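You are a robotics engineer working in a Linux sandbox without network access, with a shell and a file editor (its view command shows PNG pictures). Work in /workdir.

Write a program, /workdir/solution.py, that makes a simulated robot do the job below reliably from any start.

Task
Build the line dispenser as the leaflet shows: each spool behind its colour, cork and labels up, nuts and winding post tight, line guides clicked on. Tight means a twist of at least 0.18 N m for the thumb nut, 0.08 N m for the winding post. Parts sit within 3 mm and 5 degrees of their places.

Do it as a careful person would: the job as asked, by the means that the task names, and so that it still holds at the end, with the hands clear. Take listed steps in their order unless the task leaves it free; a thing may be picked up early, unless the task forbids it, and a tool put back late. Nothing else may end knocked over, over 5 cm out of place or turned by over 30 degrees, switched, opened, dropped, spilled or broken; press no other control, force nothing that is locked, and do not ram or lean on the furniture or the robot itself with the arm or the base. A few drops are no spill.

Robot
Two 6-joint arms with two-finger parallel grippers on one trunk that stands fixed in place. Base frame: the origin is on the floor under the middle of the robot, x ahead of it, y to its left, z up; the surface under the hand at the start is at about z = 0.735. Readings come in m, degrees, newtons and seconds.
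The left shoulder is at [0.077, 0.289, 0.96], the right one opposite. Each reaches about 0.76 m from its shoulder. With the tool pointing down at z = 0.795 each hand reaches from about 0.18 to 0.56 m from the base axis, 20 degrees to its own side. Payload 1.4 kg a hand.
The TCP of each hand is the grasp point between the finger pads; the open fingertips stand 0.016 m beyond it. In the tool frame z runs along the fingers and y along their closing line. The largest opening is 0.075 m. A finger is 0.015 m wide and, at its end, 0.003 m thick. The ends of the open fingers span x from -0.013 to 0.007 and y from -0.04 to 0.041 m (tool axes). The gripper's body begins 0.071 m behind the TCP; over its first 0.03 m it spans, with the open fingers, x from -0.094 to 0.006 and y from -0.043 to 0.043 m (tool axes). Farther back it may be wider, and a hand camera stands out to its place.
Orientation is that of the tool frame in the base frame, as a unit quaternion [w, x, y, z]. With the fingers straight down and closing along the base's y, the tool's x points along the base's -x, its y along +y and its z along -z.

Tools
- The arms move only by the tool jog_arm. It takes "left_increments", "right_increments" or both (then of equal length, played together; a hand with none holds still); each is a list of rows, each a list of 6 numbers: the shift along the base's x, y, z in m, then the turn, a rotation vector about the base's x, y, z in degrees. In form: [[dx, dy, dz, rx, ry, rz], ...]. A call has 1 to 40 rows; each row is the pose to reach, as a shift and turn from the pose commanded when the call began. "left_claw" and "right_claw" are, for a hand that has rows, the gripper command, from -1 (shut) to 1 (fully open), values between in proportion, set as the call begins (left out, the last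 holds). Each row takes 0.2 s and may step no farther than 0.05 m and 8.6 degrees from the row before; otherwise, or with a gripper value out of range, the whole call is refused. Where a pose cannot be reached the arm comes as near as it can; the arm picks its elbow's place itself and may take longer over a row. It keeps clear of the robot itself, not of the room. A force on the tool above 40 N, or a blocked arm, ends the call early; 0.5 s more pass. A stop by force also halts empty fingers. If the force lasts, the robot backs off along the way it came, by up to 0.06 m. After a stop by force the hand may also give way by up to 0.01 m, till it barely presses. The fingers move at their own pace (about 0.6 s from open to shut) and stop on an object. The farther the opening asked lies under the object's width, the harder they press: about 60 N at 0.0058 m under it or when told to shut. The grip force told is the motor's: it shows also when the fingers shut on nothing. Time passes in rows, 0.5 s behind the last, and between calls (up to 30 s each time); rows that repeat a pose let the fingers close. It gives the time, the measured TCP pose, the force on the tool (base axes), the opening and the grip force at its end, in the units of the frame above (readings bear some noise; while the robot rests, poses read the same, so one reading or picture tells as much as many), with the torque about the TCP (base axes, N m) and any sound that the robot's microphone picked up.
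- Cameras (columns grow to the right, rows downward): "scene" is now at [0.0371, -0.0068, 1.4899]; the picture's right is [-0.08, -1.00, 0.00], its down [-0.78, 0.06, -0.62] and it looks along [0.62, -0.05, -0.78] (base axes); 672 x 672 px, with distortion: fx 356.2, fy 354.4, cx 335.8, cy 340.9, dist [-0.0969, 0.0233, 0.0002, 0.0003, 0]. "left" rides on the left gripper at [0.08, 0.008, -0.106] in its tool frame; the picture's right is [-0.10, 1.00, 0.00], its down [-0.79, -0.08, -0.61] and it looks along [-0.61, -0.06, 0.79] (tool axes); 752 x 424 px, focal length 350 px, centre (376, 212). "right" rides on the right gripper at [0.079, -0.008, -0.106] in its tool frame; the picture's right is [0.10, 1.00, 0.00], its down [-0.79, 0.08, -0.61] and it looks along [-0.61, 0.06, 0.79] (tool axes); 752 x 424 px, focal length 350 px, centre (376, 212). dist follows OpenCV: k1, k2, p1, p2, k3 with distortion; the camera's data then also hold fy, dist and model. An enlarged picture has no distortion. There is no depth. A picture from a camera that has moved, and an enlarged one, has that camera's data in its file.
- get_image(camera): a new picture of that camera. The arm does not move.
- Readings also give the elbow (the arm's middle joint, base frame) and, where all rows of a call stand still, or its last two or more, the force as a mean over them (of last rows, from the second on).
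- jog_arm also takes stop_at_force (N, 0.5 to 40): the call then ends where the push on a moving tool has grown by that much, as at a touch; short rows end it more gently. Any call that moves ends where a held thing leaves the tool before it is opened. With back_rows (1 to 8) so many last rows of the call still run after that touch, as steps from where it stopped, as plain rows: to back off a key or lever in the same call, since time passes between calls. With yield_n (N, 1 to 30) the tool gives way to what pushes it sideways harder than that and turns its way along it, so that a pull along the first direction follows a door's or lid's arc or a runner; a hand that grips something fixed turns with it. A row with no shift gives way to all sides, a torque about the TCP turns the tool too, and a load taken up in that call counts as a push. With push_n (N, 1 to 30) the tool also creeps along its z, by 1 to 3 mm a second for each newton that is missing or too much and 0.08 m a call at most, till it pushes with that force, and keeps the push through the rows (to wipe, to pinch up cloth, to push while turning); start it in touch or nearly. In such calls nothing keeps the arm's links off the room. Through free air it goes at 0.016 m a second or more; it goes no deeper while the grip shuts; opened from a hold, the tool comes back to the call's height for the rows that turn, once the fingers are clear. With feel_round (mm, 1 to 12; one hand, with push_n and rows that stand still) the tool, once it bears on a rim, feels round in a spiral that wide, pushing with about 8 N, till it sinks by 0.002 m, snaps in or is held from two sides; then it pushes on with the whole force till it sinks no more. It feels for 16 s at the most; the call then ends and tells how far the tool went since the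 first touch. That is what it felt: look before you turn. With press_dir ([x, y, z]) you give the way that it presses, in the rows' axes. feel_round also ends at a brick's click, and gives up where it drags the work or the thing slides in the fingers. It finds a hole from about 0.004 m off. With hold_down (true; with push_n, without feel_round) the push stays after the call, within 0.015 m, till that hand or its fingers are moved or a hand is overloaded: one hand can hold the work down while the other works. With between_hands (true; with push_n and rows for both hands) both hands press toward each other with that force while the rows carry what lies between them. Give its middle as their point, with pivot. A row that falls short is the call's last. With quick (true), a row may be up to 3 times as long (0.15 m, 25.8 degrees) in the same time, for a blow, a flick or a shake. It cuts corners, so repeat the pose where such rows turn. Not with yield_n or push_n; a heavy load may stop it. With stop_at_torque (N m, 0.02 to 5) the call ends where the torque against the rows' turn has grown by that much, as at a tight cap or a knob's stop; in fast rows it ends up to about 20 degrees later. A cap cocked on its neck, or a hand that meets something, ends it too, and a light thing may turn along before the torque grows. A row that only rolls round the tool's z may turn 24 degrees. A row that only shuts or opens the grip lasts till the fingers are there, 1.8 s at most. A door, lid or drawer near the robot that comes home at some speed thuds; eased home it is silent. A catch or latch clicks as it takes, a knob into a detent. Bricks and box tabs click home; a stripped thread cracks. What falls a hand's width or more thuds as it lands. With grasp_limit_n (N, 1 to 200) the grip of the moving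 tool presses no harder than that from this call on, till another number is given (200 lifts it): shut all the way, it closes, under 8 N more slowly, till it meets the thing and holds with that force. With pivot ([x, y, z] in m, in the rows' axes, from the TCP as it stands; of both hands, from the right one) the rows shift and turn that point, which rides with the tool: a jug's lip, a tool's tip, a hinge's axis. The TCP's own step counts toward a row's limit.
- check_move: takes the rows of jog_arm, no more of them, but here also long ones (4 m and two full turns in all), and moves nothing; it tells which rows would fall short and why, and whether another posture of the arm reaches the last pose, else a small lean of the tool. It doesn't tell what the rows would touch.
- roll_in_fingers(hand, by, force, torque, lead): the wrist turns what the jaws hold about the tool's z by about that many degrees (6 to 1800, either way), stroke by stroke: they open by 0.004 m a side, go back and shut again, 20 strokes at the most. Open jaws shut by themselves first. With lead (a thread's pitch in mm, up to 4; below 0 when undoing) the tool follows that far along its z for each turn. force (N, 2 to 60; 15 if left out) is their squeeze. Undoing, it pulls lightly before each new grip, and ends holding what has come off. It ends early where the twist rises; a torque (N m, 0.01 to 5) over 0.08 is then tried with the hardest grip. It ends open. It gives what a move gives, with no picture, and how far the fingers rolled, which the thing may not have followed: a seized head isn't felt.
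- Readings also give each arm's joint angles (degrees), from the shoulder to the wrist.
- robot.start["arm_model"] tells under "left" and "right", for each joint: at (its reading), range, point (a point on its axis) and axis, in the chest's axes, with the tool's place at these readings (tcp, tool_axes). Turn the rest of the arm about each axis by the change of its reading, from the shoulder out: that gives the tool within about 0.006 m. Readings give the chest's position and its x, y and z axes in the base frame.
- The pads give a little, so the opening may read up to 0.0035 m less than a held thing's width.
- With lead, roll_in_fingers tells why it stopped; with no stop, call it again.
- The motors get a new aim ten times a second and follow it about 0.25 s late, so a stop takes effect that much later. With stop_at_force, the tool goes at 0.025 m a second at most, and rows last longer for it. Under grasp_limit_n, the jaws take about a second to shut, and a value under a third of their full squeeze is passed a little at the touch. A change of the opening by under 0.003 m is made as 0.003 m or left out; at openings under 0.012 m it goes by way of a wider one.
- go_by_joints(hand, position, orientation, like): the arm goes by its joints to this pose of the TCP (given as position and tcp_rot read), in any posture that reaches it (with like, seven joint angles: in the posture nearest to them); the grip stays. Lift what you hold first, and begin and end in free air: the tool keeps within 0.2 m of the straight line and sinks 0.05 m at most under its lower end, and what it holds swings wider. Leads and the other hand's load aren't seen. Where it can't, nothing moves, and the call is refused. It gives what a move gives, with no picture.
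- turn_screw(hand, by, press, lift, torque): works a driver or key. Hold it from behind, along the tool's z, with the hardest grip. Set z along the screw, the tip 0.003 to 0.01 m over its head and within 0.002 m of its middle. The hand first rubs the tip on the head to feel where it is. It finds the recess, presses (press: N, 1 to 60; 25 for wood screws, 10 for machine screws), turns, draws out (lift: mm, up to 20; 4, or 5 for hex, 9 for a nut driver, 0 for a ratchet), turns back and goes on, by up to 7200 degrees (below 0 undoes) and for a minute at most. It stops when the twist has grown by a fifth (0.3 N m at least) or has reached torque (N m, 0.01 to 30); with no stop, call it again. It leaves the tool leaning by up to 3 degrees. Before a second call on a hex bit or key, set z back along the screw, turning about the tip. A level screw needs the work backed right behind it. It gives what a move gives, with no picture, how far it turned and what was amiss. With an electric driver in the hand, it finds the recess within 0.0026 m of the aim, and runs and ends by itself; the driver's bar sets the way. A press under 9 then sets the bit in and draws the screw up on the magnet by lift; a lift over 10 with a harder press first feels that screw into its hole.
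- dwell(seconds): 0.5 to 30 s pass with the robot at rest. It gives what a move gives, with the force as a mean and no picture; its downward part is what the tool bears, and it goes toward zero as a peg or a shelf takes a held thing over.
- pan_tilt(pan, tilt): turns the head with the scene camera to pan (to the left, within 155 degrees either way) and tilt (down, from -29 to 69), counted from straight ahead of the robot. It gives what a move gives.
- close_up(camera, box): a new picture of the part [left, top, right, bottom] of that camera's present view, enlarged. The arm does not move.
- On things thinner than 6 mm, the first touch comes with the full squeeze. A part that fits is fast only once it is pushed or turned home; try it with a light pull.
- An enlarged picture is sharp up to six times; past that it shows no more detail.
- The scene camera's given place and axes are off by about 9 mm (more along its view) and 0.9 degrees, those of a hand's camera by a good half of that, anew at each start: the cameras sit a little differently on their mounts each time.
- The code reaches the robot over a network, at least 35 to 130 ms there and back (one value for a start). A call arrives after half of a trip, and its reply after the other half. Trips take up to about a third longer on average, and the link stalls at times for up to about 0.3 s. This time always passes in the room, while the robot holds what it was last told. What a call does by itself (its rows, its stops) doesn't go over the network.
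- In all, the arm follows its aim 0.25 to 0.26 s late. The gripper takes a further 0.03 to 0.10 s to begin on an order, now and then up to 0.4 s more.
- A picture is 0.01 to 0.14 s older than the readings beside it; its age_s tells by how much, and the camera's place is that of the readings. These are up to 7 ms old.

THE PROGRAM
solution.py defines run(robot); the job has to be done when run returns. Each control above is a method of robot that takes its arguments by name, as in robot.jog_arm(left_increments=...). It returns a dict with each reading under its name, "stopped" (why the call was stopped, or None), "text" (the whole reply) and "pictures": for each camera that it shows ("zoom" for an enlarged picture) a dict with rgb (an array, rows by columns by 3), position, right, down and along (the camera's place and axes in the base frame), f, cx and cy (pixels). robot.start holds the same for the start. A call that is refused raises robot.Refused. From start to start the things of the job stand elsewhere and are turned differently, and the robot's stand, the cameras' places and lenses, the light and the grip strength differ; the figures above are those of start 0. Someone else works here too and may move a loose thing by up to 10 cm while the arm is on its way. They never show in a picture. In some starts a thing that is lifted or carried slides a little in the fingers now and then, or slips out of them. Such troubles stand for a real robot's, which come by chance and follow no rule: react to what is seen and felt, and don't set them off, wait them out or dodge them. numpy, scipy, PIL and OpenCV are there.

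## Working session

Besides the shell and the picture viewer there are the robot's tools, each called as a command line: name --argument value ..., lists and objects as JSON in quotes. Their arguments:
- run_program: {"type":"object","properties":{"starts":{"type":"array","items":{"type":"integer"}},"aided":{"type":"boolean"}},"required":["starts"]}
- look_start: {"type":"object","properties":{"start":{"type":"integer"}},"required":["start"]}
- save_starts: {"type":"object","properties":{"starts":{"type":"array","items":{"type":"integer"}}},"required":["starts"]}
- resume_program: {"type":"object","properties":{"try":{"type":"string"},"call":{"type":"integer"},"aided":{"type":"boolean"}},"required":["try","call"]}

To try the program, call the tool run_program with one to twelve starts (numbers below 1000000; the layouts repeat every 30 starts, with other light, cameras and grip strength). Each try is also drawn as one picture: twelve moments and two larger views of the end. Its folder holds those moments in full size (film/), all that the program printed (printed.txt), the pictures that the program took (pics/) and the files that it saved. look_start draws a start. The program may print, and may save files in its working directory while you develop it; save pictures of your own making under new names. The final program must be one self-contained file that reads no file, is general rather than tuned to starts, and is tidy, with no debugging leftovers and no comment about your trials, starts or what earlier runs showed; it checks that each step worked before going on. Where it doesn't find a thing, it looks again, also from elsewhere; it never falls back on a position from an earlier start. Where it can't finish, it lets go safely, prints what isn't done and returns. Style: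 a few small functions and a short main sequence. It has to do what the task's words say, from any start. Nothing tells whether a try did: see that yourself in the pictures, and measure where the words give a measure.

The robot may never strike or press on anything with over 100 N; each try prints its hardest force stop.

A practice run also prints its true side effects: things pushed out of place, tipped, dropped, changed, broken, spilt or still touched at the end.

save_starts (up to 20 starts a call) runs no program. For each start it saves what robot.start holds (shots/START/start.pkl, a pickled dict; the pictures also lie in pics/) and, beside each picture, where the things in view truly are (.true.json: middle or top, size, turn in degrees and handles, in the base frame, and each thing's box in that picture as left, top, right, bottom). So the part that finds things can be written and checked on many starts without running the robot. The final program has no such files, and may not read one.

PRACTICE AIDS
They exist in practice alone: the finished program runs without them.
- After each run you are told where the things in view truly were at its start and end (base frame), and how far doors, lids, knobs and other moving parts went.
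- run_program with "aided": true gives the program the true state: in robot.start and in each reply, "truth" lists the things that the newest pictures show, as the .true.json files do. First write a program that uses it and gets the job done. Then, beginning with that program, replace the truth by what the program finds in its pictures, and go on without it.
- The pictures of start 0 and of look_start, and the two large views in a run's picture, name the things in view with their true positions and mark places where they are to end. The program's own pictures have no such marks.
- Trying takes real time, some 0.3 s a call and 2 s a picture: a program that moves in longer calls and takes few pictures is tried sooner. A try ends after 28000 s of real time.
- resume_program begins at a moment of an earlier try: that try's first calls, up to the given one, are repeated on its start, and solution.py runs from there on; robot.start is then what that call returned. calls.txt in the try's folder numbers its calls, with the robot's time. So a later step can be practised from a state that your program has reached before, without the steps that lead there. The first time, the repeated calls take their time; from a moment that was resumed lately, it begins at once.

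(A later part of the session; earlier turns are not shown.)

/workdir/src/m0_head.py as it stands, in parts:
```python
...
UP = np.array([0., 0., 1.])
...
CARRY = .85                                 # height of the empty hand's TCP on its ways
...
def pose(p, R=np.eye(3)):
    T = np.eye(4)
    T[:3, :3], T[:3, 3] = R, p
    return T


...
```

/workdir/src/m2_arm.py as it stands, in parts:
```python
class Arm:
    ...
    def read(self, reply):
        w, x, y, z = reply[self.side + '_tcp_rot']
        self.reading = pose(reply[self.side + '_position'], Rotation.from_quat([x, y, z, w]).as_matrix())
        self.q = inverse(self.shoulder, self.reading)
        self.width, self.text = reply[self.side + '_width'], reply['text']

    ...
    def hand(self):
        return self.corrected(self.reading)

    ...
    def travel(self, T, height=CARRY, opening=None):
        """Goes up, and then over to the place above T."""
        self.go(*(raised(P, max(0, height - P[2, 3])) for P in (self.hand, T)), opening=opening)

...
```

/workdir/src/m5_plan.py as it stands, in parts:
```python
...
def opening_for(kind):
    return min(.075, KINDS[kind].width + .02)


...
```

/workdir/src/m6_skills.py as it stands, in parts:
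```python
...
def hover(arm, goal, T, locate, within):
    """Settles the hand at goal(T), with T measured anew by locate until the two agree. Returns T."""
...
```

```bash
cd /workdir/src; cat m5_plan.py
```

```text
# ---------------------------------------------------------------- planning

# A move that could be made. blockers: loose parts in its way. zone: the points that it needs free.
Move = namedtuple('Move', 'cost skill details blockers zone')
# A way to hold a part: the hand's pose in the frame of the part, and the part's pose.
Hold = namedtuple('Hold', 'cost grip pose blockers zone')
UPRIGHT_REACH = .445
TILTS = (0, 10, 20, 26, 32, 37, 42)
TRAILING = .11          # the base turns about its middle as if its weight lay this far out


def cheapest(options):
    return min(filter(None, options), key=lambda option: option.cost, default=None)


def gripper(opening):
    """Points on the fingers, the gripper's body and its camera, in the tool frame."""
    fingers = [[x, side * (opening / 2 + y), .016 - .081 * t]
               for t in np.linspace(0, 1, 9) for side in (-1, 1) for y in (0, .003 + .023 * t)
               for x in np.linspace(-.013 - .081 * t, .007, int(3 + 8 * t))]
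    body = grid(np.linspace(-.094, .006, 9), np.linspace(-.043, .043, 8), (-.071, -.101))
    box = np.linspace(-1, 1, 5)
    camera = grid(box, box, box) * [.024, .03, .024] @ rot([0, 37, 0]) + [.08, 0, -.106]
    return np.vstack([fingers, body, camera])


def opening_for(kind):
    return min(.075, KINDS[kind].width + .02)


def grip_on(kind, tilt=0, yaw=0):
    """The hand's pose in the frame of a part that it holds between its pads."""
    R = facing(yaw, tilt)
    height = KINDS[kind].hold - (R @ [.007, 0, .016])[2]
    contact = .014 if kind == 'spool' else .005 if kind == 'disc' else .008       # from the fingertips
    return pose((R @ [.002, 0, contact - .016]) * [1, 1, 0] + UP * height, R)


def gaps(points, parts):
    """How near the points come to each part, from the side or from above."""
    sizes = np.reshape([KINDS[part.kind][:2] for part in parts], (-1, 2))
    d = points[:, None] - np.reshape([part.pose[:3, 3] for part in parts], (-1, 3))
    return np.maximum(norm(d[..., :2], axis=-1) - sizes[:, 0] / 2, d[..., 2] - sizes[:, 1]).min(0, initial=1)


def crowding(scene, points, own, fixed=None):
    """What it costs to have the gripper at these points, and the loose parts that are in its way."""
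    points = points[points[:, 2] < .83]
    floor = np.where(off_base(scene.base, points) < .003, BASE_TOP, TABLE)
    fixed, loose = ([part for part in parts if norm(part.pose[:3, 3] - own[:3, 3]) > .002]
                    for parts in (scene.fixtures() if fixed is None else fixed, scene.parts))
    near_fixed, near_loose = gaps(points, fixed), gaps(points, loose)
    if np.any(points[:, 2] < floor) or np.any(near_fixed < .001):
        return np.inf, []
    blockers = [part for part, gap in zip(loose, near_loose) if gap < .004]
    return np.sum(np.clip(1 - np.r_[near_fixed, near_loose] / .015, 0, 1)) + 3 * len(blockers), blockers


def best_hold(arm, scene, kind, T, tilt, across=0, opening=None):
    """The best of the ways in which the hand can be round a part at T, or None."""
    azimuth, grip, shape = arm.azimuth(T), grip_on(kind, tilt, across), gripper(opening or opening_for(kind))
    margin = pose(rot(UP * azimuth) @ [.01, 0, .03])
    yaws = heading(T[:3, 0]) + np.array([0, 180]) if kind == 'guide' \
        else azimuth + np.array([0, 20, -20, 40, -40, 65, -65, 90, -90])
    holds = []
    for yaw in yaws:
        hand = upright(T[:3, 3], yaw) @ grip
        if arm.reaches(hand) and arm.reaches(margin @ hand):
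            points = apply(hand, shape)
            cost, blockers = crowding(scene, points, T)
            cost += tilt / 15 + abs(wrap(yaw + across - azimuth)) / 150
            if cost < np.inf:
                holds.append(Hold(cost, grip, upright(T[:3, 3], yaw), blockers, points[points[:, 2] < .8]))
    return cheapest(holds)


def holds_on(arms, scene, part, tilts):
    """Every arm and manner of grip that can take the part, with the best hold of that manner."""
    for arm in arms:
        for tilt in tilts:
            for across in (0, 90) if part.kind == 'guide' else (0,):
                hold = best_hold(arm, scene, part.kind, part.pose, tilt, across)
                if hold:
                    yield arm, tilt, across, hold


def plan_mounting(arms, scene, part, home):
    """Taking the part straight to its home, which is given in the frame of the base."""
    moves, tilts = [], (0, 5) if part.kind in ('guide', 'post') else (0, 5, 10, 15)
    for arm, tilt, across, source in holds_on(arms, scene, part, tilts):
        opening = (GUIDE_BODY[1] if part.kind == 'guide' and not across else KINDS[part.kind].width) + .008
        target = best_hold(arm, scene, part.kind, scene.base @ home.pose, tilt, across, opening)
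        if target:
            moves.append(Move(source.cost + target.cost, mount,
                              (arm, part._replace(pose=source.pose), source.grip,
                               home._replace(pose=inv(scene.base) @ target.pose)),
                              source.blockers + target.blockers, np.vstack([source.zone, target.zone])))
    return cheapest(moves)


def free_spots(scene, part, zone):
    """Places on the bare table for the part, those near it and handy for an arm first."""
    spots = FIELD[::6, ::6].reshape(-1, 3)
    reach = norm((spots[:, None] - SHOULDERS)[..., :2], axis=-1).min(1)
    spots = spots[(scene.room(spots) > .06) & (off_base(scene.base, spots) > .06) & (abs(reach - .34) < .1)]
    taken = np.vstack([zone] + [other.pose[:3, 3] for other in scene.parts])
    spots = spots[norm((spots[:, None] - taken)[..., :2], axis=-1).min(1) > .075]
    return spots[np.argsort(norm(spots - part.pose[:3, 3], axis=1))]


def plan_shifting(arms, scene, part, zone=np.zeros((0, 3)), home=None):
    """Setting the part down outside the zone; with home, where it can be mounted from."""
    holds = sorted(holds_on(arms, scene, part, TILTS), key=lambda entry: entry[-1].cost)
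    for arm, tilt, across, source in holds[:4]:
        for spot in free_spots(scene, part, zone):
            T = upright(spot, arm.azimuth(pose(spot)) - across)
            target = best_hold(arm, scene, part.kind, T, tilt, across)
            if not target or target.blockers:
                continue
            onward = home and plan_mounting(arms, scene, part._replace(pose=target.pose), home)
            if not home or onward:
                return Move(source.cost + 3, shift_part, (arm, part._replace(pose=source.pose), source.grip,
                                                          target.pose), source.blockers, source.zone)
    return None


def rake_on(arm, part, tilt, roll):
    """The pose of the shut hand with its tip on the middle of a part's top."""
    R = facing(arm.azimuth(part.pose), tilt) @ rot(UP * roll)
    return pose(apply(part.pose, UP * KINDS[part.kind].height) - R @ [-.003, np.sign(roll) * .005, .015], R)


def plan_raking(arms, scene, part):
    """Drawing a part that is too far to grip nearer with a fingertip."""
    arm, moves = min(arms, key=lambda arm: arm.radius(part.pose)), []
    pull = rot(UP * arm.azimuth(part.pose)) @ [min(-.03, .615 - arm.radius(part.pose)), 0, 0]
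    for tilt in (48, 52, 56, 60):
        for roll in (90, -90):
            hand = rake_on(arm, part, tilt, roll)
            points = np.vstack([apply(hand, gripper(.004)) + pull * t for t in (0, .33, .67, 1)])
            cost, blockers = crowding(scene, points, part.pose)
            cost += tilt / 15 + 8 + 20 * (not arm.reaches(pose(-.012 * unit(pull)) @ hand)) * (70 - tilt)
            if cost < np.inf:
                moves.append(Move(cost, rake, (arm, part, tilt, roll, pull), blockers, points[points[:, 2] < .8]))
    return cheapest(moves)


def awkwardness(base):
    """How far the pins of the base lie beyond an upright hand, and how many hand-overs it would take."""
    pins = np.array([(x, y, 0) for y in (SPINDLE_Y, PEG_Y) for x in SLOTS.values()] + [(*STUD, 0)])
    reach = norm((apply(base, pins)[:, None] - SHOULDERS)[..., :2], axis=-1)
    beyond = np.maximum(0, abs(reach.min(1) - (UPRIGHT_REACH + .21) / 2) - (UPRIGHT_REACH - .21) / 2)
    far = np.clip((np.r_[reach[:3, 0] - .5, reach[:3, 0] - .5, reach[:3, 1] - .5, reach[3:, 1] - .46]) / .04, 0, 1)
    return beyond, far.sum()


def drawn(base, handle, d):
    """The pose of the base after its point handle has been drawn by the short way d."""
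    lever = base[:3, :3] @ handle
    turn = np.degrees(np.cross(lever, d)[2] / (TRAILING ** 2 + lever[:2] @ lever[:2]))
    base = upright(0, turn) @ base
    return pose(apply(upright(0, -turn) @ base, handle) + d - base[:3, :3] @ handle, base[:3, :3])


def pulls(arm, scene, handle, hold, direction):
    """The hauls, longer and longer, that draw the base by this handle in one direction."""
    rim = np.vstack([rectangle(-BASE_HALF, BASE_HALF, .03)[0], grid((-1, 1), (-1, 1)) * [*BASE_HALF, 0]])
    at, least_room = apply(inv(scene.base), handle.pose[:3, 3]), min(.025, scene.room(apply(scene.base, rim)).min())
    loose = [part for part in scene.parts if off_base(scene.base, part.pose[:3, 3]) > 0]
    feet = np.reshape([part.pose[:3, 3] for part in loose], (-1, 3))
    margins = np.minimum([KINDS[part.kind].width / 2 + .025 for part in loose], off_base(scene.base, feet) - .002)
    base, zone, blocked = scene.base, [hold.zone], np.zeros(len(loose), bool)
    for length in np.arange(.02, .37, .02):
        base = drawn(base, at, .02 * direction)
        T = pose(apply(base, at))
        hand = upright(T[:3, 3], heading(hold.pose[:3, 0]) + arm.azimuth(T) - arm.azimuth(hold.pose)) @ hold.grip
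        points = apply(hand, gripper(opening_for(handle.kind)))
        points = points[points[:, 2] < .82]
        fixed = [part._replace(pose=base @ inv(scene.base) @ part.pose) for part in scene.fixtures()
                 if norm(part.pose[:2, 3] - handle.pose[:2, 3]) > .002]
        if scene.room(apply(base, rim)).min() < least_room or not arm.reaches(hand) or gaps(points, fixed).min() < .004:
            return
        blocked = blocked | (off_base(base, feet) < margins) | (gaps(points, loose) < .006)
        zone.append(apply(base, rim))
        beyond, handovers = awkwardness(base)
        yield Move(100 * beyond.sum() + handovers / 2 + blocked.sum() + hold.cost / 2 + length * 3 + 1, haul,
                   (arm, handle._replace(pose=hold.pose), hold.grip, length * direction),
                   [part for part, hit in zip(loose, blocked) if hit], np.vstack(zone))


def plan_hauling(arms, scene):
    """Drawing the base to a handier place, or None where it lies well enough."""
    beyond, handovers = awkwardness(scene.base)
    if beyond.max() < .012 and (scene.mounted or handovers < 5):
        return None
    handles = {part.colour: part for part in scene.fixtures() if part.kind in ('spindle', 'spool', 'nut')}
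    moves = []
    for arm in arms:
        for handle in handles.values():
            hold = cheapest(hold for *_, hold in holds_on([arm], scene, handle, TILTS))
            for angle in range(0, 360, 15) if hold else ():
                moves += pulls(arm, scene, handle, hold, rot(UP * angle)[:, 0])
    best = cheapest(moves)
    return best if best and best.cost < 100 * beyond.sum() + handovers / 2 + 2 * (beyond.max() > .012) else None


def plan(arms, scene, home):
    """The next move toward having a part in this home."""
    parts = [part for part in scene.parts if part[:2] == sort_of(home)]
    if not parts:
        raise Miss('it is not to be seen')
    move = plan_hauling(arms, scene) \
        or cheapest(plan_mounting(arms, scene, part, home) for part in parts) \
        or cheapest(plan_shifting(arms, scene, part, home=home) for part in parts) \
        or cheapest(plan_raking(arms, scene, part) for part in parts)
    zone = np.zeros((0, 3))
    for _ in range(4):
        if not move or not move.blockers:
            break
        zone = np.vstack([zone, move.zone])
        move = cheapest(plan_shifting(arms, scene, part, zone) or plan_raking(arms, scene, part)
                        for part in move.blockers)
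    if not move or move.blockers:
        raise Miss('there is no way to get at it')
    return move


def sort_of(home):
    """The sort of loose part that belongs in a home: only spools go by colour."""
    return home.kind, home.colour if home.kind == 'spool' else ''


def homes():
    """Where the parts belong on the base, in the order of the leaflet."""
    rows = ('disc', SPINDLE_Y), ('spool', SPINDLE_Y), ('nut', SPINDLE_Y), ('guide', PEG_Y)
    return [Part(kind, colour, pose([x, y, KINDS[kind].seat])) for kind, y in rows for colour, x in SLOTS.items()] \
        + [Part('post', '', pose([*STUD, 0]))]
```

```bash
cd /workdir/src; cat m6_skills.py m7_main.py dbg.py mk.py
```

```text
# ---------------------------------------------------------------- seeing with the hands

def fingertip(view, shade, hand, side, opening):
    """The pixel of one dark fingertip, or None where it does not stand out."""
    xs, ys = np.arange(.034, -.022, -.0002), side * (opening / 2 + np.arange(-.014, .024, .0002))
    pixels = view.pixels(apply(hand, grid(xs, ys, [.016]))).reshape(len(xs), -1, 2)
    dark = cv2.morphologyEx(np.uint8(sample(shade, pixels) < .66), cv2.MORPH_OPEN, np.ones((5, 5)))
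    patches = cv2.connectedComponents(dark)[1]
    if not patches.any():
        return None
    finger = patches == np.bincount(patches[patches > 0]).argmax()
    end = finger.any(1).argmax()
    if not 0 < end < len(xs) - 20 or not 0 < finger[end + 4].sum() <= 28:
        return None
    return pixels[end, round(np.flatnonzero(finger[end + 4]).mean())]


def find_camera_error(arm):
    """How the camera truly sits on the hand, from where it sees the fingertips at three openings."""
    shots, tips, pixels = [], [], []
    for opening in (.075, .05, .025):
        arm.play([arm.aim], opening)
        view = arm.look()
        grey = cv2.GaussianBlur(view.rgb.mean(-1), (0, 0), .7)
        shots.append((grey / np.median(grey[:140]), arm.width))
    behind = np.maximum(np.max([grey for grey, _ in shots], 0), .8)
    for grey, opening in shots:
        for side in (-1, 1):
            pixel = fingertip(view, grey / behind, arm.hand, side, opening)
            if pixel is not None:
                tips.append([.0065, side * (opening / 2 + .0015), .014])
                pixels.append(pixel)
    if len(tips) < 5:
        return None
    camera = inv(arm.hand) @ view.pose

    def error(x):
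        return camera @ pose(x[:3] / 1e3, rot(x[3:])) @ inv(camera)

    def misses(x):
        return view.pixels(apply(arm.hand @ inv(error(x)), tips)) - pixels

    x = least_squares(lambda x: np.r_[misses(x).ravel() / .4, x / [5, 5, 7, .6, .8, .8]], np.zeros(6),
                      loss='soft_l1').x
    note('cal', arm.side, x, abs(misses(x)).max(1))  #D
    return error(x) @ arm.camera_error if np.sort(abs(misses(x)).max(1))[4] < 1 else None


def find_base(arm, guess, span=0):
    """The base as the hand's camera sees it. With span, it is first sought that far round the guess."""
    view = arm.look()
    if span:
        guess = match_base(view, guess, span, range(-8, 9, 4))[1]
    T, support = fit(view, 'base', guess, [.02, .02, .02, .1, .1, .1], (24, 16, 8, 4, 3))
    keep(view, 'base', guess, T, support)  #D
    if support < 40 or T[2, 2] < .98:
        raise Miss('the base is not where it was')
    T = arm.level(T, BASE_TOP, lean=True)
    note('base', support, T[:2, 3] * 1e3, heading(T[:3, 0]), 'lean', arm.lean[:2], 'sag', arm.sag * 1e3)  #D
    return T


def find_part(view, part, span, heights, doubt):
    """The exact pose of a part that is within span of its pose, at about one of these heights over it."""
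    score, T = max((match_part(view, part.kind, raised(part.pose, height), span, range(-18, 19, 6))
                    for height in heights), key=lambda match: match[0])
    T, support = fit(view, part.kind, T, doubt, [int(reach * (view.f / 350) ** .7) for reach in (4, 3, 2)])
    note(part.kind, 'score', score, 'like', likeness(view, *sort_of(part), T, score), support, tint_of(view, part.kind, T), 'moved', (T[:3, 3] - part.pose[:3, 3]) * 1e3, rvec(T[:3, :3] @ part.pose[:3, :3].T))  #D
    keep(view, part.kind, part.pose, T, support)  #D
    if likeness(view, *sort_of(part), T, score) < .15 or support < 40:
        raise Miss(f'the {part.kind} is not where it was')
    return T


def find_standing(arm, part, T, span):
    """A loose part as the hand's camera sees it, sought within span of T."""
    heights = (0, -.008, .008, -.016, .016) if span else (0,)
    seen = find_part(arm.look(), part._replace(pose=T), span or .008, heights, [.003, .003, .005, .02, .02, .1])
    return arm.level(seen, T[2, 3])


def find_held(arm, part, held):
    """The pose of the carried part in the tool frame, measured anew since it may have slid."""
    if arm.width < .4 * KINDS[part.kind].width:
        raise Miss(f'the {part.kind} has slipped out')
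    view = arm.look(apply(held, UP * KINDS[part.kind].height / 2))
    seen = find_part(view, part._replace(pose=arm.hand @ held), .008, (0, -.006, .006),
                     [.004, .004, .005, .06, .06, .02])
    note('held', (inv(arm.hand) @ seen)[:3, 3] * 1e3, 'w', arm.width, truth(arm, part.kind, seen))  #D
    return inv(arm.hand) @ seen


def get_ready(arm, scene):
    """Learns how the camera sits and how the arm leans. Returns how far off the survey was."""
    for y in (.27, .2, .36):
        arm.go(pose([.27, y * np.sign(arm.shoulder[1]), .87], facing(0, -18)))
        error = find_camera_error(arm)
        if error is not None:
            arm.camera_error = error
            break
    azimuth, radius = arm.azimuth(scene.base), np.clip(arm.radius(scene.base) - .1, .25, .38)
    arm.go(pose(arm.shoulder + rot(UP * azimuth) @ [radius, 0, -.04], facing(azimuth)))
    return find_base(arm, find_base(arm, scene.base, .06))[:3, 3] - scene.base[:3, 3]


# ---------------------------------------------------------------- handling

def hover(arm, goal, T, locate, within):
    """Settles the hand at goal(T), with T measured anew by locate until the two agree. Returns T."""
    for attempt in range(8):
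        arm.settle(goal(T))
        T = locate(T, 0)
        off = arm.hand[:3, 3] - goal(T)[:3, 3], rvec(arm.hand[:3, :3] @ goal(T)[:3, :3].T)
        note('  off', off[0] * 1e3, off[1])  #D
        if max(norm(off[0][:2]) / within, abs(off[0][2]) / .005, norm(off[1]) / 2) < 1 + attempt / 5:
            return T
    raise Miss('the hand does not come to rest in its place')


def seize(arm, part, grip, locate):
    """Closes the hand round a thing whose pose locate measures. Returns that pose."""
    kind = KINDS[part.kind]
    arm.travel(part.pose @ grip, opening=opening_for(part.kind))
    T = hover(arm, lambda T: raised(T @ grip, kind.height - kind.hold + .012), locate(part.pose, .035), locate, .0025)
    for attempt in range(3):
        gap = arm.hand[2, 3] - (T @ grip)[2, 3]
        if attempt and gap > .008:
            raise Miss(f'something is in the way beside the {part.kind}')
        if gap > .0012:
            arm.shift(-gap * UP)
    arm.shut(kind.squeeze)
    note('shut', arm.width, (inv(T @ grip) @ arm.hand)[:3, 3] * 1e3)  #D
    if not .5 * kind.width < arm.width < kind.width + .003:
        raise Miss(f'the {part.kind} is not between the fingers')
    return T


def pick_up(arm, part, grip):
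    """Lifts a loose part. Returns the pose that it had on the table, and its pose in the tool frame."""
    T = seize(arm, part, grip, lambda T, span: find_standing(arm, part, T, span))
    held = inv(arm.hand) @ T
    if part.kind == 'guide':                # the pads turn it square
        held = pose(held[:3, 3], inv(grip)[:3, :3])
    held[1, 3] = 0
    arm.glide(UP * .03)
    return T, held


def put_down(arm, part, held, T):
    """Stands the carried part on the table at T, feeling for the table."""
    hand = T @ inv(held)
    arm.travel(hand, CARRY + KINDS[part.kind].hold)
    arm.settle(raised(hand, .018))
    for _ in range(9):
        before = arm.hand[2, 3]
        arm.shift(-.006 * UP)
        if before - arm.hand[2, 3] < .002:
            break
    note('down', (arm.hand @ held)[:3, 3] * 1e3, truth(arm, part.kind, arm.hand @ held, True))  #D
    arm.let_go(.02, KINDS[part.kind].height + .02)


def shift_part(arm, scene, part, grip, target):
    T, held = pick_up(arm, part, grip)
    off = T[:3, 3] - part.pose[:3, 3]
    put_down(arm, part, held, pose(off) @ target)
    return off


def push_on(arm, kind, base, held):
    """Lowers the lined-up part onto its pin. Returns whether it went on."""
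    start = arm.hand

    def height():
        return (inv(base) @ arm.hand @ held)[2, 3]

    def press(force, farther=0):
        arm.press(raised(start, arm.hand[2, 3] - start[2, 3] - farther), force)
        note('  press', force, 'h', height() * 1e3, 'xy', (arm.hand - start)[:2, 3] * 1e3, 'snap' in arm.text)  #D

    arm.shift(UP * (KINDS[kind].pin - .003 - height()), .003)
    if kind == 'guide':
        for force in (4, 8, 12, 16, 20):
            press(force)
            if 'heard' in arm.text and 'snap' in arm.text:
                return True
        return False
    press(3)
    if height() > KINDS[kind].pin - .004:
        return False
    for _ in range(3):
        if height() > KINDS[kind].rest + .002:
            press(1, height() - KINDS[kind].rest)
    return True


def mount(arm, scene, part, grip, home):
    """Takes a loose part, puts it on its pin and sees that it sits there."""
    kind = KINDS[part.kind]
    origin, held = pick_up(arm, part, grip)
    over_pin = raised(home.pose, kind.pin - kind.seat + .006)
    try:
        arm.travel(scene.base @ over_pin @ inv(held), CARRY + kind.hold)
        base = find_base(arm, scene.base, .035)
        for aside in ((0, 0), (0, 0), (1, 0), (-1, 0), (0, 1), (0, -1), (2, 0), (-2, 0)):
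            held = find_held(arm, part, held)
            goal = pose(inv(base)[:3, :3] @ rot(UP * arm.azimuth(arm.hand)) @ [*aside, 0] * .0015) @ over_pin @ inv(held)
            base = hover(arm, lambda T: T @ goal, base, lambda T, span: find_base(arm, T), .0008)
            note('lined', aside, truth(arm, part.kind, arm.hand @ held, False, inv(base) @ arm.hand @ held))  #D
            if push_on(arm, part.kind, base, held):
                break
            arm.glide(UP * .012)
        else:
            raise Miss(f'the {part.kind} does not go onto its pin')
    except Miss:
        if arm.width > .4 * kind.width:
            put_down(arm, part, held, origin)
        raise
    arm.let_go(.009, CARRY - arm.hand[2, 3])
    if abs(height_on_pin(arm, home, base, kind.rest) - kind.rest) > .004:
        raise Miss(f'the {part.kind} does not sit in its place')
    scene.mounted.append(home)
    return origin[:3, 3] - part.pose[:3, 3]


def height_on_pin(arm, home, base, expected):
    """How high over the base a part is seen on its pin."""
    arm.play([arm.aim], .075)
    base = find_base(arm, base, .015)
    T = raised(base @ home.pose, expected - home.pose[2, 3])
    view = arm.look(apply(inv(arm.hand), T[:3, 3] + UP * KINDS[home.kind].height / 2))
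    seen = inv(base) @ find_part(view, home._replace(pose=T), 0, np.arange(-.008, .012, .001),
                                 [.0005, .0005, .004, .02, .02, .05])
    note('sits', (seen - home.pose)[:3, 3] * 1e3, truth(arm, home.kind, T, False, seen))  #D
    return seen[2, 3]


def tighten(arm, scene, home):
    """Screws a nut or the post down, stroke by stroke, until two strokes running meet its seat."""
    kind, base, stops = KINDS[home.kind], scene.base, 0
    azimuth = arm.azimuth(base @ home.pose)

    def over(base, yaw, height=0):
        return upright(apply(base, home.pose[:3, 3]) + UP * (height + .001), azimuth + yaw) @ grip_on(home.kind)

    arm.travel(over(base, 0), CARRY + .02, opening=kind.width + .035)
    base = find_base(arm, base, .035)
    off = base[:3, 3] - scene.base[:3, 3]
    arm.go(over(base, 100, .04))
    for stroke in range(24):
        for attempt in range(4):
            arm.settle(over(base, 100))
            if attempt == 0 and stroke % 4 == 0:
                base = find_base(arm, base, .015)
            if norm((arm.hand - over(base, 100))[:3, 3]) < .003:
                break
        arm.shut(kind.squeeze)
        if arm.width < .5 * kind.width:
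            raise Miss(f'the {home.kind} is not between the fingers')
        q6 = arm.q[5]  #D
        stops = stops + 1 if arm.roll(200, 10, sink=.002, stop_at_torque=TIGHT[home.kind]) else 0
        note('stroke', stroke, attempt, 'w', arm.width, 'rolled', arm.q[5] - q6, 'stops', stops, (arm.hand - over(base, 100))[:3, 3] * 1e3)  #D
        arm.let_go(.035, .015 if stops < 2 else CARRY + .02 - arm.hand[2, 3])
        if stops == 2:
            break
        arm.roll(wrap(heading(-arm.aim[:3, 0]) - azimuth) - 100, 22)
    arm.go(over(base, 0, .06))
    if stops < 2 or height_on_pin(arm, home, base, kind.seat) > kind.seat + .0025:
        raise Miss(f'the {home.kind} is not tight')
    return off


def haul(arm, scene, handle, grip, way):
    """Draws the base over the table by one of its spindles."""
    at = inv(scene.base) @ handle.pose
    T = seize(arm, handle, grip, lambda T, span: find_base(arm, T @ inv(at), span) @ at)
    start, length = arm.reading, norm(way)
    for _ in range(int(length / .01) + 10):
        done = (arm.reading - start)[:3, 3] @ unit(way)
        note('  haul', done * 1e3, (arm.reading - start)[:3, 3] * 1e3, inverse(arm.shoulder, arm.aim) - arm.q, arm.width)  #D
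        if done > length - .006 or arm.width < .5 * KINDS[handle.kind].width:
            break
        ahead = pose(unit(way) * min(done + .02, length)) @ start
        ahead[:3, :3] = rot(UP * (arm.azimuth(ahead) - arm.azimuth(start))) @ start[:3, :3]
        strain = inverse(arm.shoulder, arm.aim) - arm.q
        arm.play(arm.route(arm.aim, inverse(arm.shoulder, ahead) + strain, .02))
    arm.let_go(.02, .06)
    return T[:3, 3] - handle.pose[:3, 3]


def rake(arm, scene, part, tilt, roll, pull):
    """Draws a far part nearer with the tip of the shut fingers on its top."""
    def tip_on(T):
        return rake_on(arm, part._replace(pose=T), tilt, roll)

    def locate(T, span):
        return find_standing(arm, part, T, span)

    arm.travel(pose(unit(pull) * .03) @ tip_on(part.pose), opening=.004)
    T = hover(arm, lambda T: raised(tip_on(T), .02), locate(part.pose, .035), locate, .004)
    arm.glide((tip_on(T) - arm.hand)[:3, 3] - .002 * UP)
    arm.glide(-.002 * UP, -5 * UP)
    start = arm.hand
    while (arm.hand - start)[:3, 3] @ unit(pull) < norm(pull) and start[2, 3] - arm.hand[2, 3] < .005:
        before = arm.hand
        arm.glide(unit(pull) * .02, unit(pull) * 2.5 - 5 * UP)
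        note('  rake', (arm.hand - start)[:3, 3] * 1e3, truth(arm, part.kind, arm.hand, True))  #D
        if norm((arm.hand - before)[:3, 3]) < .004:
            break
    arm.glide(UP * .06)
    return T[:3, 3] - part.pose[:3, 3]

# ---------------------------------------------------------------- the job

class Job:
    """The two arms, what has been mounted, and what is known about the head camera's error."""

    def __init__(self, robot):
        self.robot, self.mounted, self.offset = robot, [], np.zeros(3)
        self.arms = [Arm(robot, side, shoulder) for side, shoulder in zip(('left', 'right'), SHOULDERS)]
        self.unready, self.right_edge = list(self.arms), 0
        robot.pan_tilt(pan=0, tilt=58)

    def park(self):
        """Swings both arms out of the view; the right one stays over the table, clear of what is beside it."""
        swing = np.degrees(np.arcsin(np.clip((-self.right_edge - .32) / .27, 0, .87)))
        for arm, azimuth, radius in zip(self.arms, (60, -swing), (.26, .22)):
            T = pose(arm.shoulder + rot(UP * azimuth) @ [radius, 0, -.01], facing(azimuth))
            if norm((arm.aim - arm.corrected(T, -1))[:3]) > .05:
                arm.travel(T, CARRY + .02, opening=.075)

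    def survey(self):
        self.park()
        wanted = [sort_of(home) for home in homes()[len(self.mounted):]]
        scene = Scene(panorama(self.robot, pose(self.offset)), wanted, self.mounted)
        self.right_edge = min(self.right_edge, scene.right_edge)
        note('SCENE', self.right_edge, scene.base[:2, 3] * 1e3, heading(scene.base[:3, 0]), len(scene.parts), 'of', len(wanted), 'offset', self.offset * 1e3, clock(self.robot))  #D
        return scene

    def make(self, move, scene):
        """Makes a move and learns from it how far off the survey was."""
        note('MOVE', move.skill.__name__, move.details[0].side, *describe(move))  #D
        arm, *details = move.details
        try:
            self.offset += move.skill(arm, scene, *details) / 2
        except Miss:
            arm.let_go(.02, max(.02, CARRY - arm.hand[2, 3]))
            raise

    def finish(self, home):
        """Works until this part is mounted and, if it is to be, tight. Returns what stood in the way."""
        count, misses = len(self.mounted) + 1, []
        for _ in range(25):
            try:
                mark(self)  #D
                scene = self.survey()
                if self.unready:
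                    self.make(Move(0, get_ready, self.unready[:1], [], None), scene)
                    del self.unready[0]
                    continue
                if len(self.mounted) < count:
                    move = plan(self.arms, scene, home)
                else:
                    arm = min(self.arms, key=lambda arm: arm.radius(scene.base @ home.pose))
                    move = plan_hauling(self.arms, scene) or Move(0, tighten, (arm, home), [], None)
                self.make(move, scene)
                if move.skill is (tighten if home.kind in TIGHT else mount):
                    return None
            except (Miss, self.robot.Refused) as miss:
                note('MISS', miss)  #D
                misses.append(miss)
                if len(misses) == 6:
                    break
        return misses[-1] if misses else 'it takes too many moves'


def run(robot):
    job, steps = Job(robot), homes()
    for done, home in enumerate(steps):
        trouble = job.finish(home)
        if trouble:
            print(f'Stopped: {trouble}. Not done:', ', '.join(f'{p.colour} {p.kind}'.strip() for p in steps[done:]))
            break
    else:
        print('The line dispenser is built.')
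    job.park()

# ---- development only ----
import pickle as _pk, traceback as _tb
np.set_printoptions(precision=2, suppress=True, linewidth=200)
_NAME=dict(disc='brake disc',spool='suture spool',nut='thumb nut',guide='line guide',post='winding post')
_KEPT=[]; _R=[]
def note(*a): print(*[round(float(x),4 if abs(x)<.08 else 2) if isinstance(x,(float,np.floating)) else x for x in a],flush=True)
def clock(r): return f't={r.time} call={r.n} pics={r.pics}'
def keep(view,kind,guess,T,n): _KEPT.append(dict(pic=_R[0].pics,call=_R[0].n,pose=view.pose,f=view.f,centre=view.centre,kind=kind,guess=guess,T=T,n=n,truth=_R[0].truth))
def describe(m):
    out=[]
    for d in m.details[1:]:
        if isinstance(d,Part): out+=[d.kind,d.colour,d.pose[:2,3]*1e3,round(float(heading(d.pose[:3,0])))]
        elif isinstance(d,np.ndarray) and d.shape==(4,4): out+=['tilt',round(np.degrees(np.arccos(-d[2,2])))] if d[2,2]<0 else ['to',d[:2,3]*1e3]
        else: out.append(d)
    return out
def truth(arm,kind,T,fresh=False,rel=None):
    r=_R[0]
    if not r.aided: return ''
    if fresh: arm.look()
    ts=[t for t in r.truth or [] if t['name']==_NAME[kind]]
    if not ts: return 'T none'
    t=min(ts,key=lambda t:norm(np.array(t['centre'])-T[:3,3])); b=[x for x in r.truth if x['name']=='dispenser base']
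    if rel is not None and b:
        B=upright([*b[0]['centre'][:2],BASE_TOP],b[0]['yaw']); c=apply(inv(B),t['centre'])-UP*KINDS[kind].height/2
        return f"T-est {(c-rel[:3,3])*1e3} tilt {t['tilt']} yaw {wrap(t['yaw']-b[0]['yaw'],180)}"
    return f"T {t['centre']} tilt {t['tilt']}"
class _Rec:
    def __init__(s,robot):
        s.r=robot; s.start=robot.start; s.Refused=robot.Refused; s.n=globals().get('CALL0',0); s.pics=0; s.time=0; s.truth=robot.start.get('truth'); s.aided=s.truth is not None; s.log=[]
    def __getattr__(s,name):
        f=getattr(s.r,name)
        def g(**kw):
            s.n+=1
            try: res=f(**kw)
            except s.Refused as e: note('REFUSED',name,str(e)[:300]); s.n-=1; raise
            s.pics+=len(res.get('pictures') or {}); s.time=res.get('time',s.time)
            if res.get('pictures'): s.truth=res.get('truth')
            for l in res['text'].split('\n'):
                if 'heard' in l or 'out of reach' in l or (l.startswith('stopped') and 'torque grew' not in l): note('  !!',s.n,l[:200])
            s.log.append((s.n,name,{k:v for k,v in kw.items() if 'increments' not in k},{k:v for k,v in res.items() if k not in('pictures','text')},{c:{k:v for k,v in p.items() if k!='rgb'} for c,p in (res.get('pictures') or {}).items()}))
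            return res
        return g
_MARKS={}
def mark(job):
    r=_R[0]; arms=[{k:(v if k!='camera' else dict(v.__dict__,rgb=np.zeros((424,752,0)))) for k,v in a.__dict__.items() if k!='robot'} for a in job.arms]
    d={k:v for k,v in job.__dict__.items() if k not in('robot','arms','unready','mounted')}
    _MARKS[r.n]=_pk.dumps(dict(arms=arms,job=d,mounted=[tuple(p) for p in job.mounted],unready=len(job.unready))); note('---- mark',r.n)
_run=run
def run(robot):
    global Job,homes
    r=_Rec(robot); _R.append(r)
    try:
        if 'STATE' not in globals(): return _run(r)
        S=_pk.loads(STATE); job=Job.__new__(Job); job.__dict__.update(S['job']); job.robot=r; job.arms=[]
        for d in S['arms']:
            a=Arm.__new__(Arm); a.__dict__.update(d); a.robot=r; a.camera=View.__new__(View); a.camera.__dict__.update(d['camera']); job.arms.append(a)
        job.mounted=[Part(*p) for p in S['mounted']]; job.unready=job.arms[2-S['unready']:]
        if 'experiment' in globals(): return experiment(job)
        for home in homes()[len(job.mounted):][:globals().get('STEPS',99)]:
            t=job.finish(home)
            if t: print('Stopped',t); break
        job.park()
    finally:
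        note('END',clock(r)); _pk.dump(dict(log=r.log,kept=_KEPT,marks=_MARKS),open('log.pkl','wb'))
"""mk.py final | dev [RUN CALL [STEPS]] [x=experiment.py]"""
import sys,re,pickle,glob,py_compile
src=''.join(open(f).read() for f in sorted(glob.glob('/workdir/src/m[0-9]_*.py')))
args=[a for a in sys.argv[2:] if '=' not in a]
if sys.argv[1]=='final': src=''.join(l for l in src.splitlines(True) if not l.rstrip().endswith('#D'))
else:
    src+=open('/workdir/src/dbg.py').read()
    if args:
        run=glob.glob(f'/workdir/runs/{args[0]}*')[0]
        src+=f"STATE={pickle.load(open(run+'/log.pkl','rb'))['marks'][int(args[1])]!r}\nCALL0={int(args[1])}\n"
        if len(args)>2: src+=f'STEPS={args[2]}\n'
    for a in sys.argv[2:]:
        if a.startswith('x='): src+=open(a[2:]).read()
open('/workdir/solution.py','w').write(src); py_compile.compile('/workdir/solution.py',doraise=True); print(len(src.splitlines()),'lines')
```

```bash
cd /workdir/src; python - <<'E'
s=open('m6_skills.py').read()
s=s.replace("""    arm.travel(part.pose @ grip, opening=opening_for(part.kind))
    T = hover(""","""    hand = part.pose @ grip
    arm.travel(hand @ pose(UP * (CARRY - hand[2, 3]) / hand[2, 2]), opening=opening_for(part.kind))
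    T = hover(""")
open('m6_skills.py','w').write(s)
E
grep -n -E "mark|MOVE|MISS|SCENE" /workdir/runs/027*/printed.txt | head -60; ls /workdir/runs/027*
```

```text
1:---- mark 1
2:SCENE -0.51 [492.  60.] -88.0 12 of 13 offset [0. 0. 0.] t=7.0 call=5 pics=2
3:MOVE get_ready left
7:---- mark 15
8:SCENE -0.58 [492.  48.] -88.0 13 of 13 offset [  0.08 -12.17   0.  ] t=27.1 call=19 pics=9
9:MOVE get_ready right
13:---- mark 29
14:SCENE -0.58 [495.  48.] -88.0 13 of 13 offset [  1.92 -13.97   0.  ] t=43.6 call=32 pics=16
15:MOVE haul left spindle yellow [522.56  60.97] -27 tilt 20 [-0.15 -0.04  0.  ]
36:---- mark 56
37:SCENE -0.59 [363.  -3.] -64.0 13 of 13 offset [  3.19 -17.78   0.  ] t=88.9 call=59 pics=21
38:MOVE mount left disc  [547. 412.] 103 tilt 0 disc blue [-92.  28.] 68
56:---- mark 82
57:SCENE -0.59 [363.  -3.] -64.0 12 of 12 offset [  2.41 -15.94   0.  ] t=131.1 call=85 pics=31
58:MOVE shift_part right disc  [624. -71.] 22 tilt 32 to [460. 132.]
66:---- mark 101
67:SCENE -0.59 [366.  -3.] -64.0 12 of 12 offset [  4.81 -16.87   0.  ] t=172.2 call=104 pics=37
68:MOVE mount left disc  [465. 124.] -23 tilt 0 disc yellow [-12.  28.] 3
71:MISS the disc is not where it was
72:---- mark 111
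73:SCENE -0.59 [366.  -3.] -64.0 12 of 12 offset [  4.81 -16.87   0.  ] t=193.2 call=114 pics=41
74:MOVE mount left disc  [469. 175.] -17 tilt 0 disc yellow [-12.  28.] 3
92:---- mark 137
93:SCENE -0.59 [363.  -3.] -64.0 11 of 11 offset [  3.55 -17.55   0.  ] t=234.7 call=140 pics=51
94:MOVE shift_part left disc  [663.  55.] -22 tilt 42 to [460. 132.]
96:MISS the disc is not where it was
97:---- mark 145
98:SCENE -0.59 [363.  -3.] -64.0 11 of 11 offset [  3.55 -17.55   0.  ] t=255.9 call=148 pics=54
99:MOVE shift_part left disc  [663.  55.] -22 tilt 42 to [460. 132.]
101:MISS the disc is not where it was
102:---- mark 153
103:SCENE -0.59 [363.  -3.] -64.0 11 of 11 offset [  3.55 -17.55   0.  ] t=277.2 call=156 pics=57
104:MOVE shift_part left disc  [663.  55.] -22 tilt 42 to [460. 132.]
106:MISS the disc is not where it was
107:---- mark 161
108:SCENE -0.59 [363.  -3.] -64.0 11 of 11 offset [  3.55 -17.55   0.  ] t=298.5 call=164 pics=60
109:MOVE shift_part left disc  [663.  55.] -22 tilt 42 to [460. 132.]
111:MISS the disc is not where it was
112:---- mark 169
113:SCENE -0.59 [363.  -3.] -64.0 11 of 11 offset [  3.55 -17.55   0.  ] t=320.1 call=172 pics=63
114:MOVE shift_part left disc  [663.  55.] -22 tilt 42 to [460. 132.]
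116:MISS the disc is not where it was
117:---- mark 177
118:SCENE -0.59 [363.  -3.] -64.0 11 of 11 offset [  3.55 -17.55   0.  ] t=340.1 call=180 pics=66
119:MOVE shift_part left disc  [663.  55.] -22 tilt 42 to [460. 132.]
121:MISS the disc is not where it was
calls.txt
film
film.png
log.pkl
pics
printed.txt
solution.py
```

```bash
cd /workdir/src; python mk.py dev
```

```text
1320 lines
```

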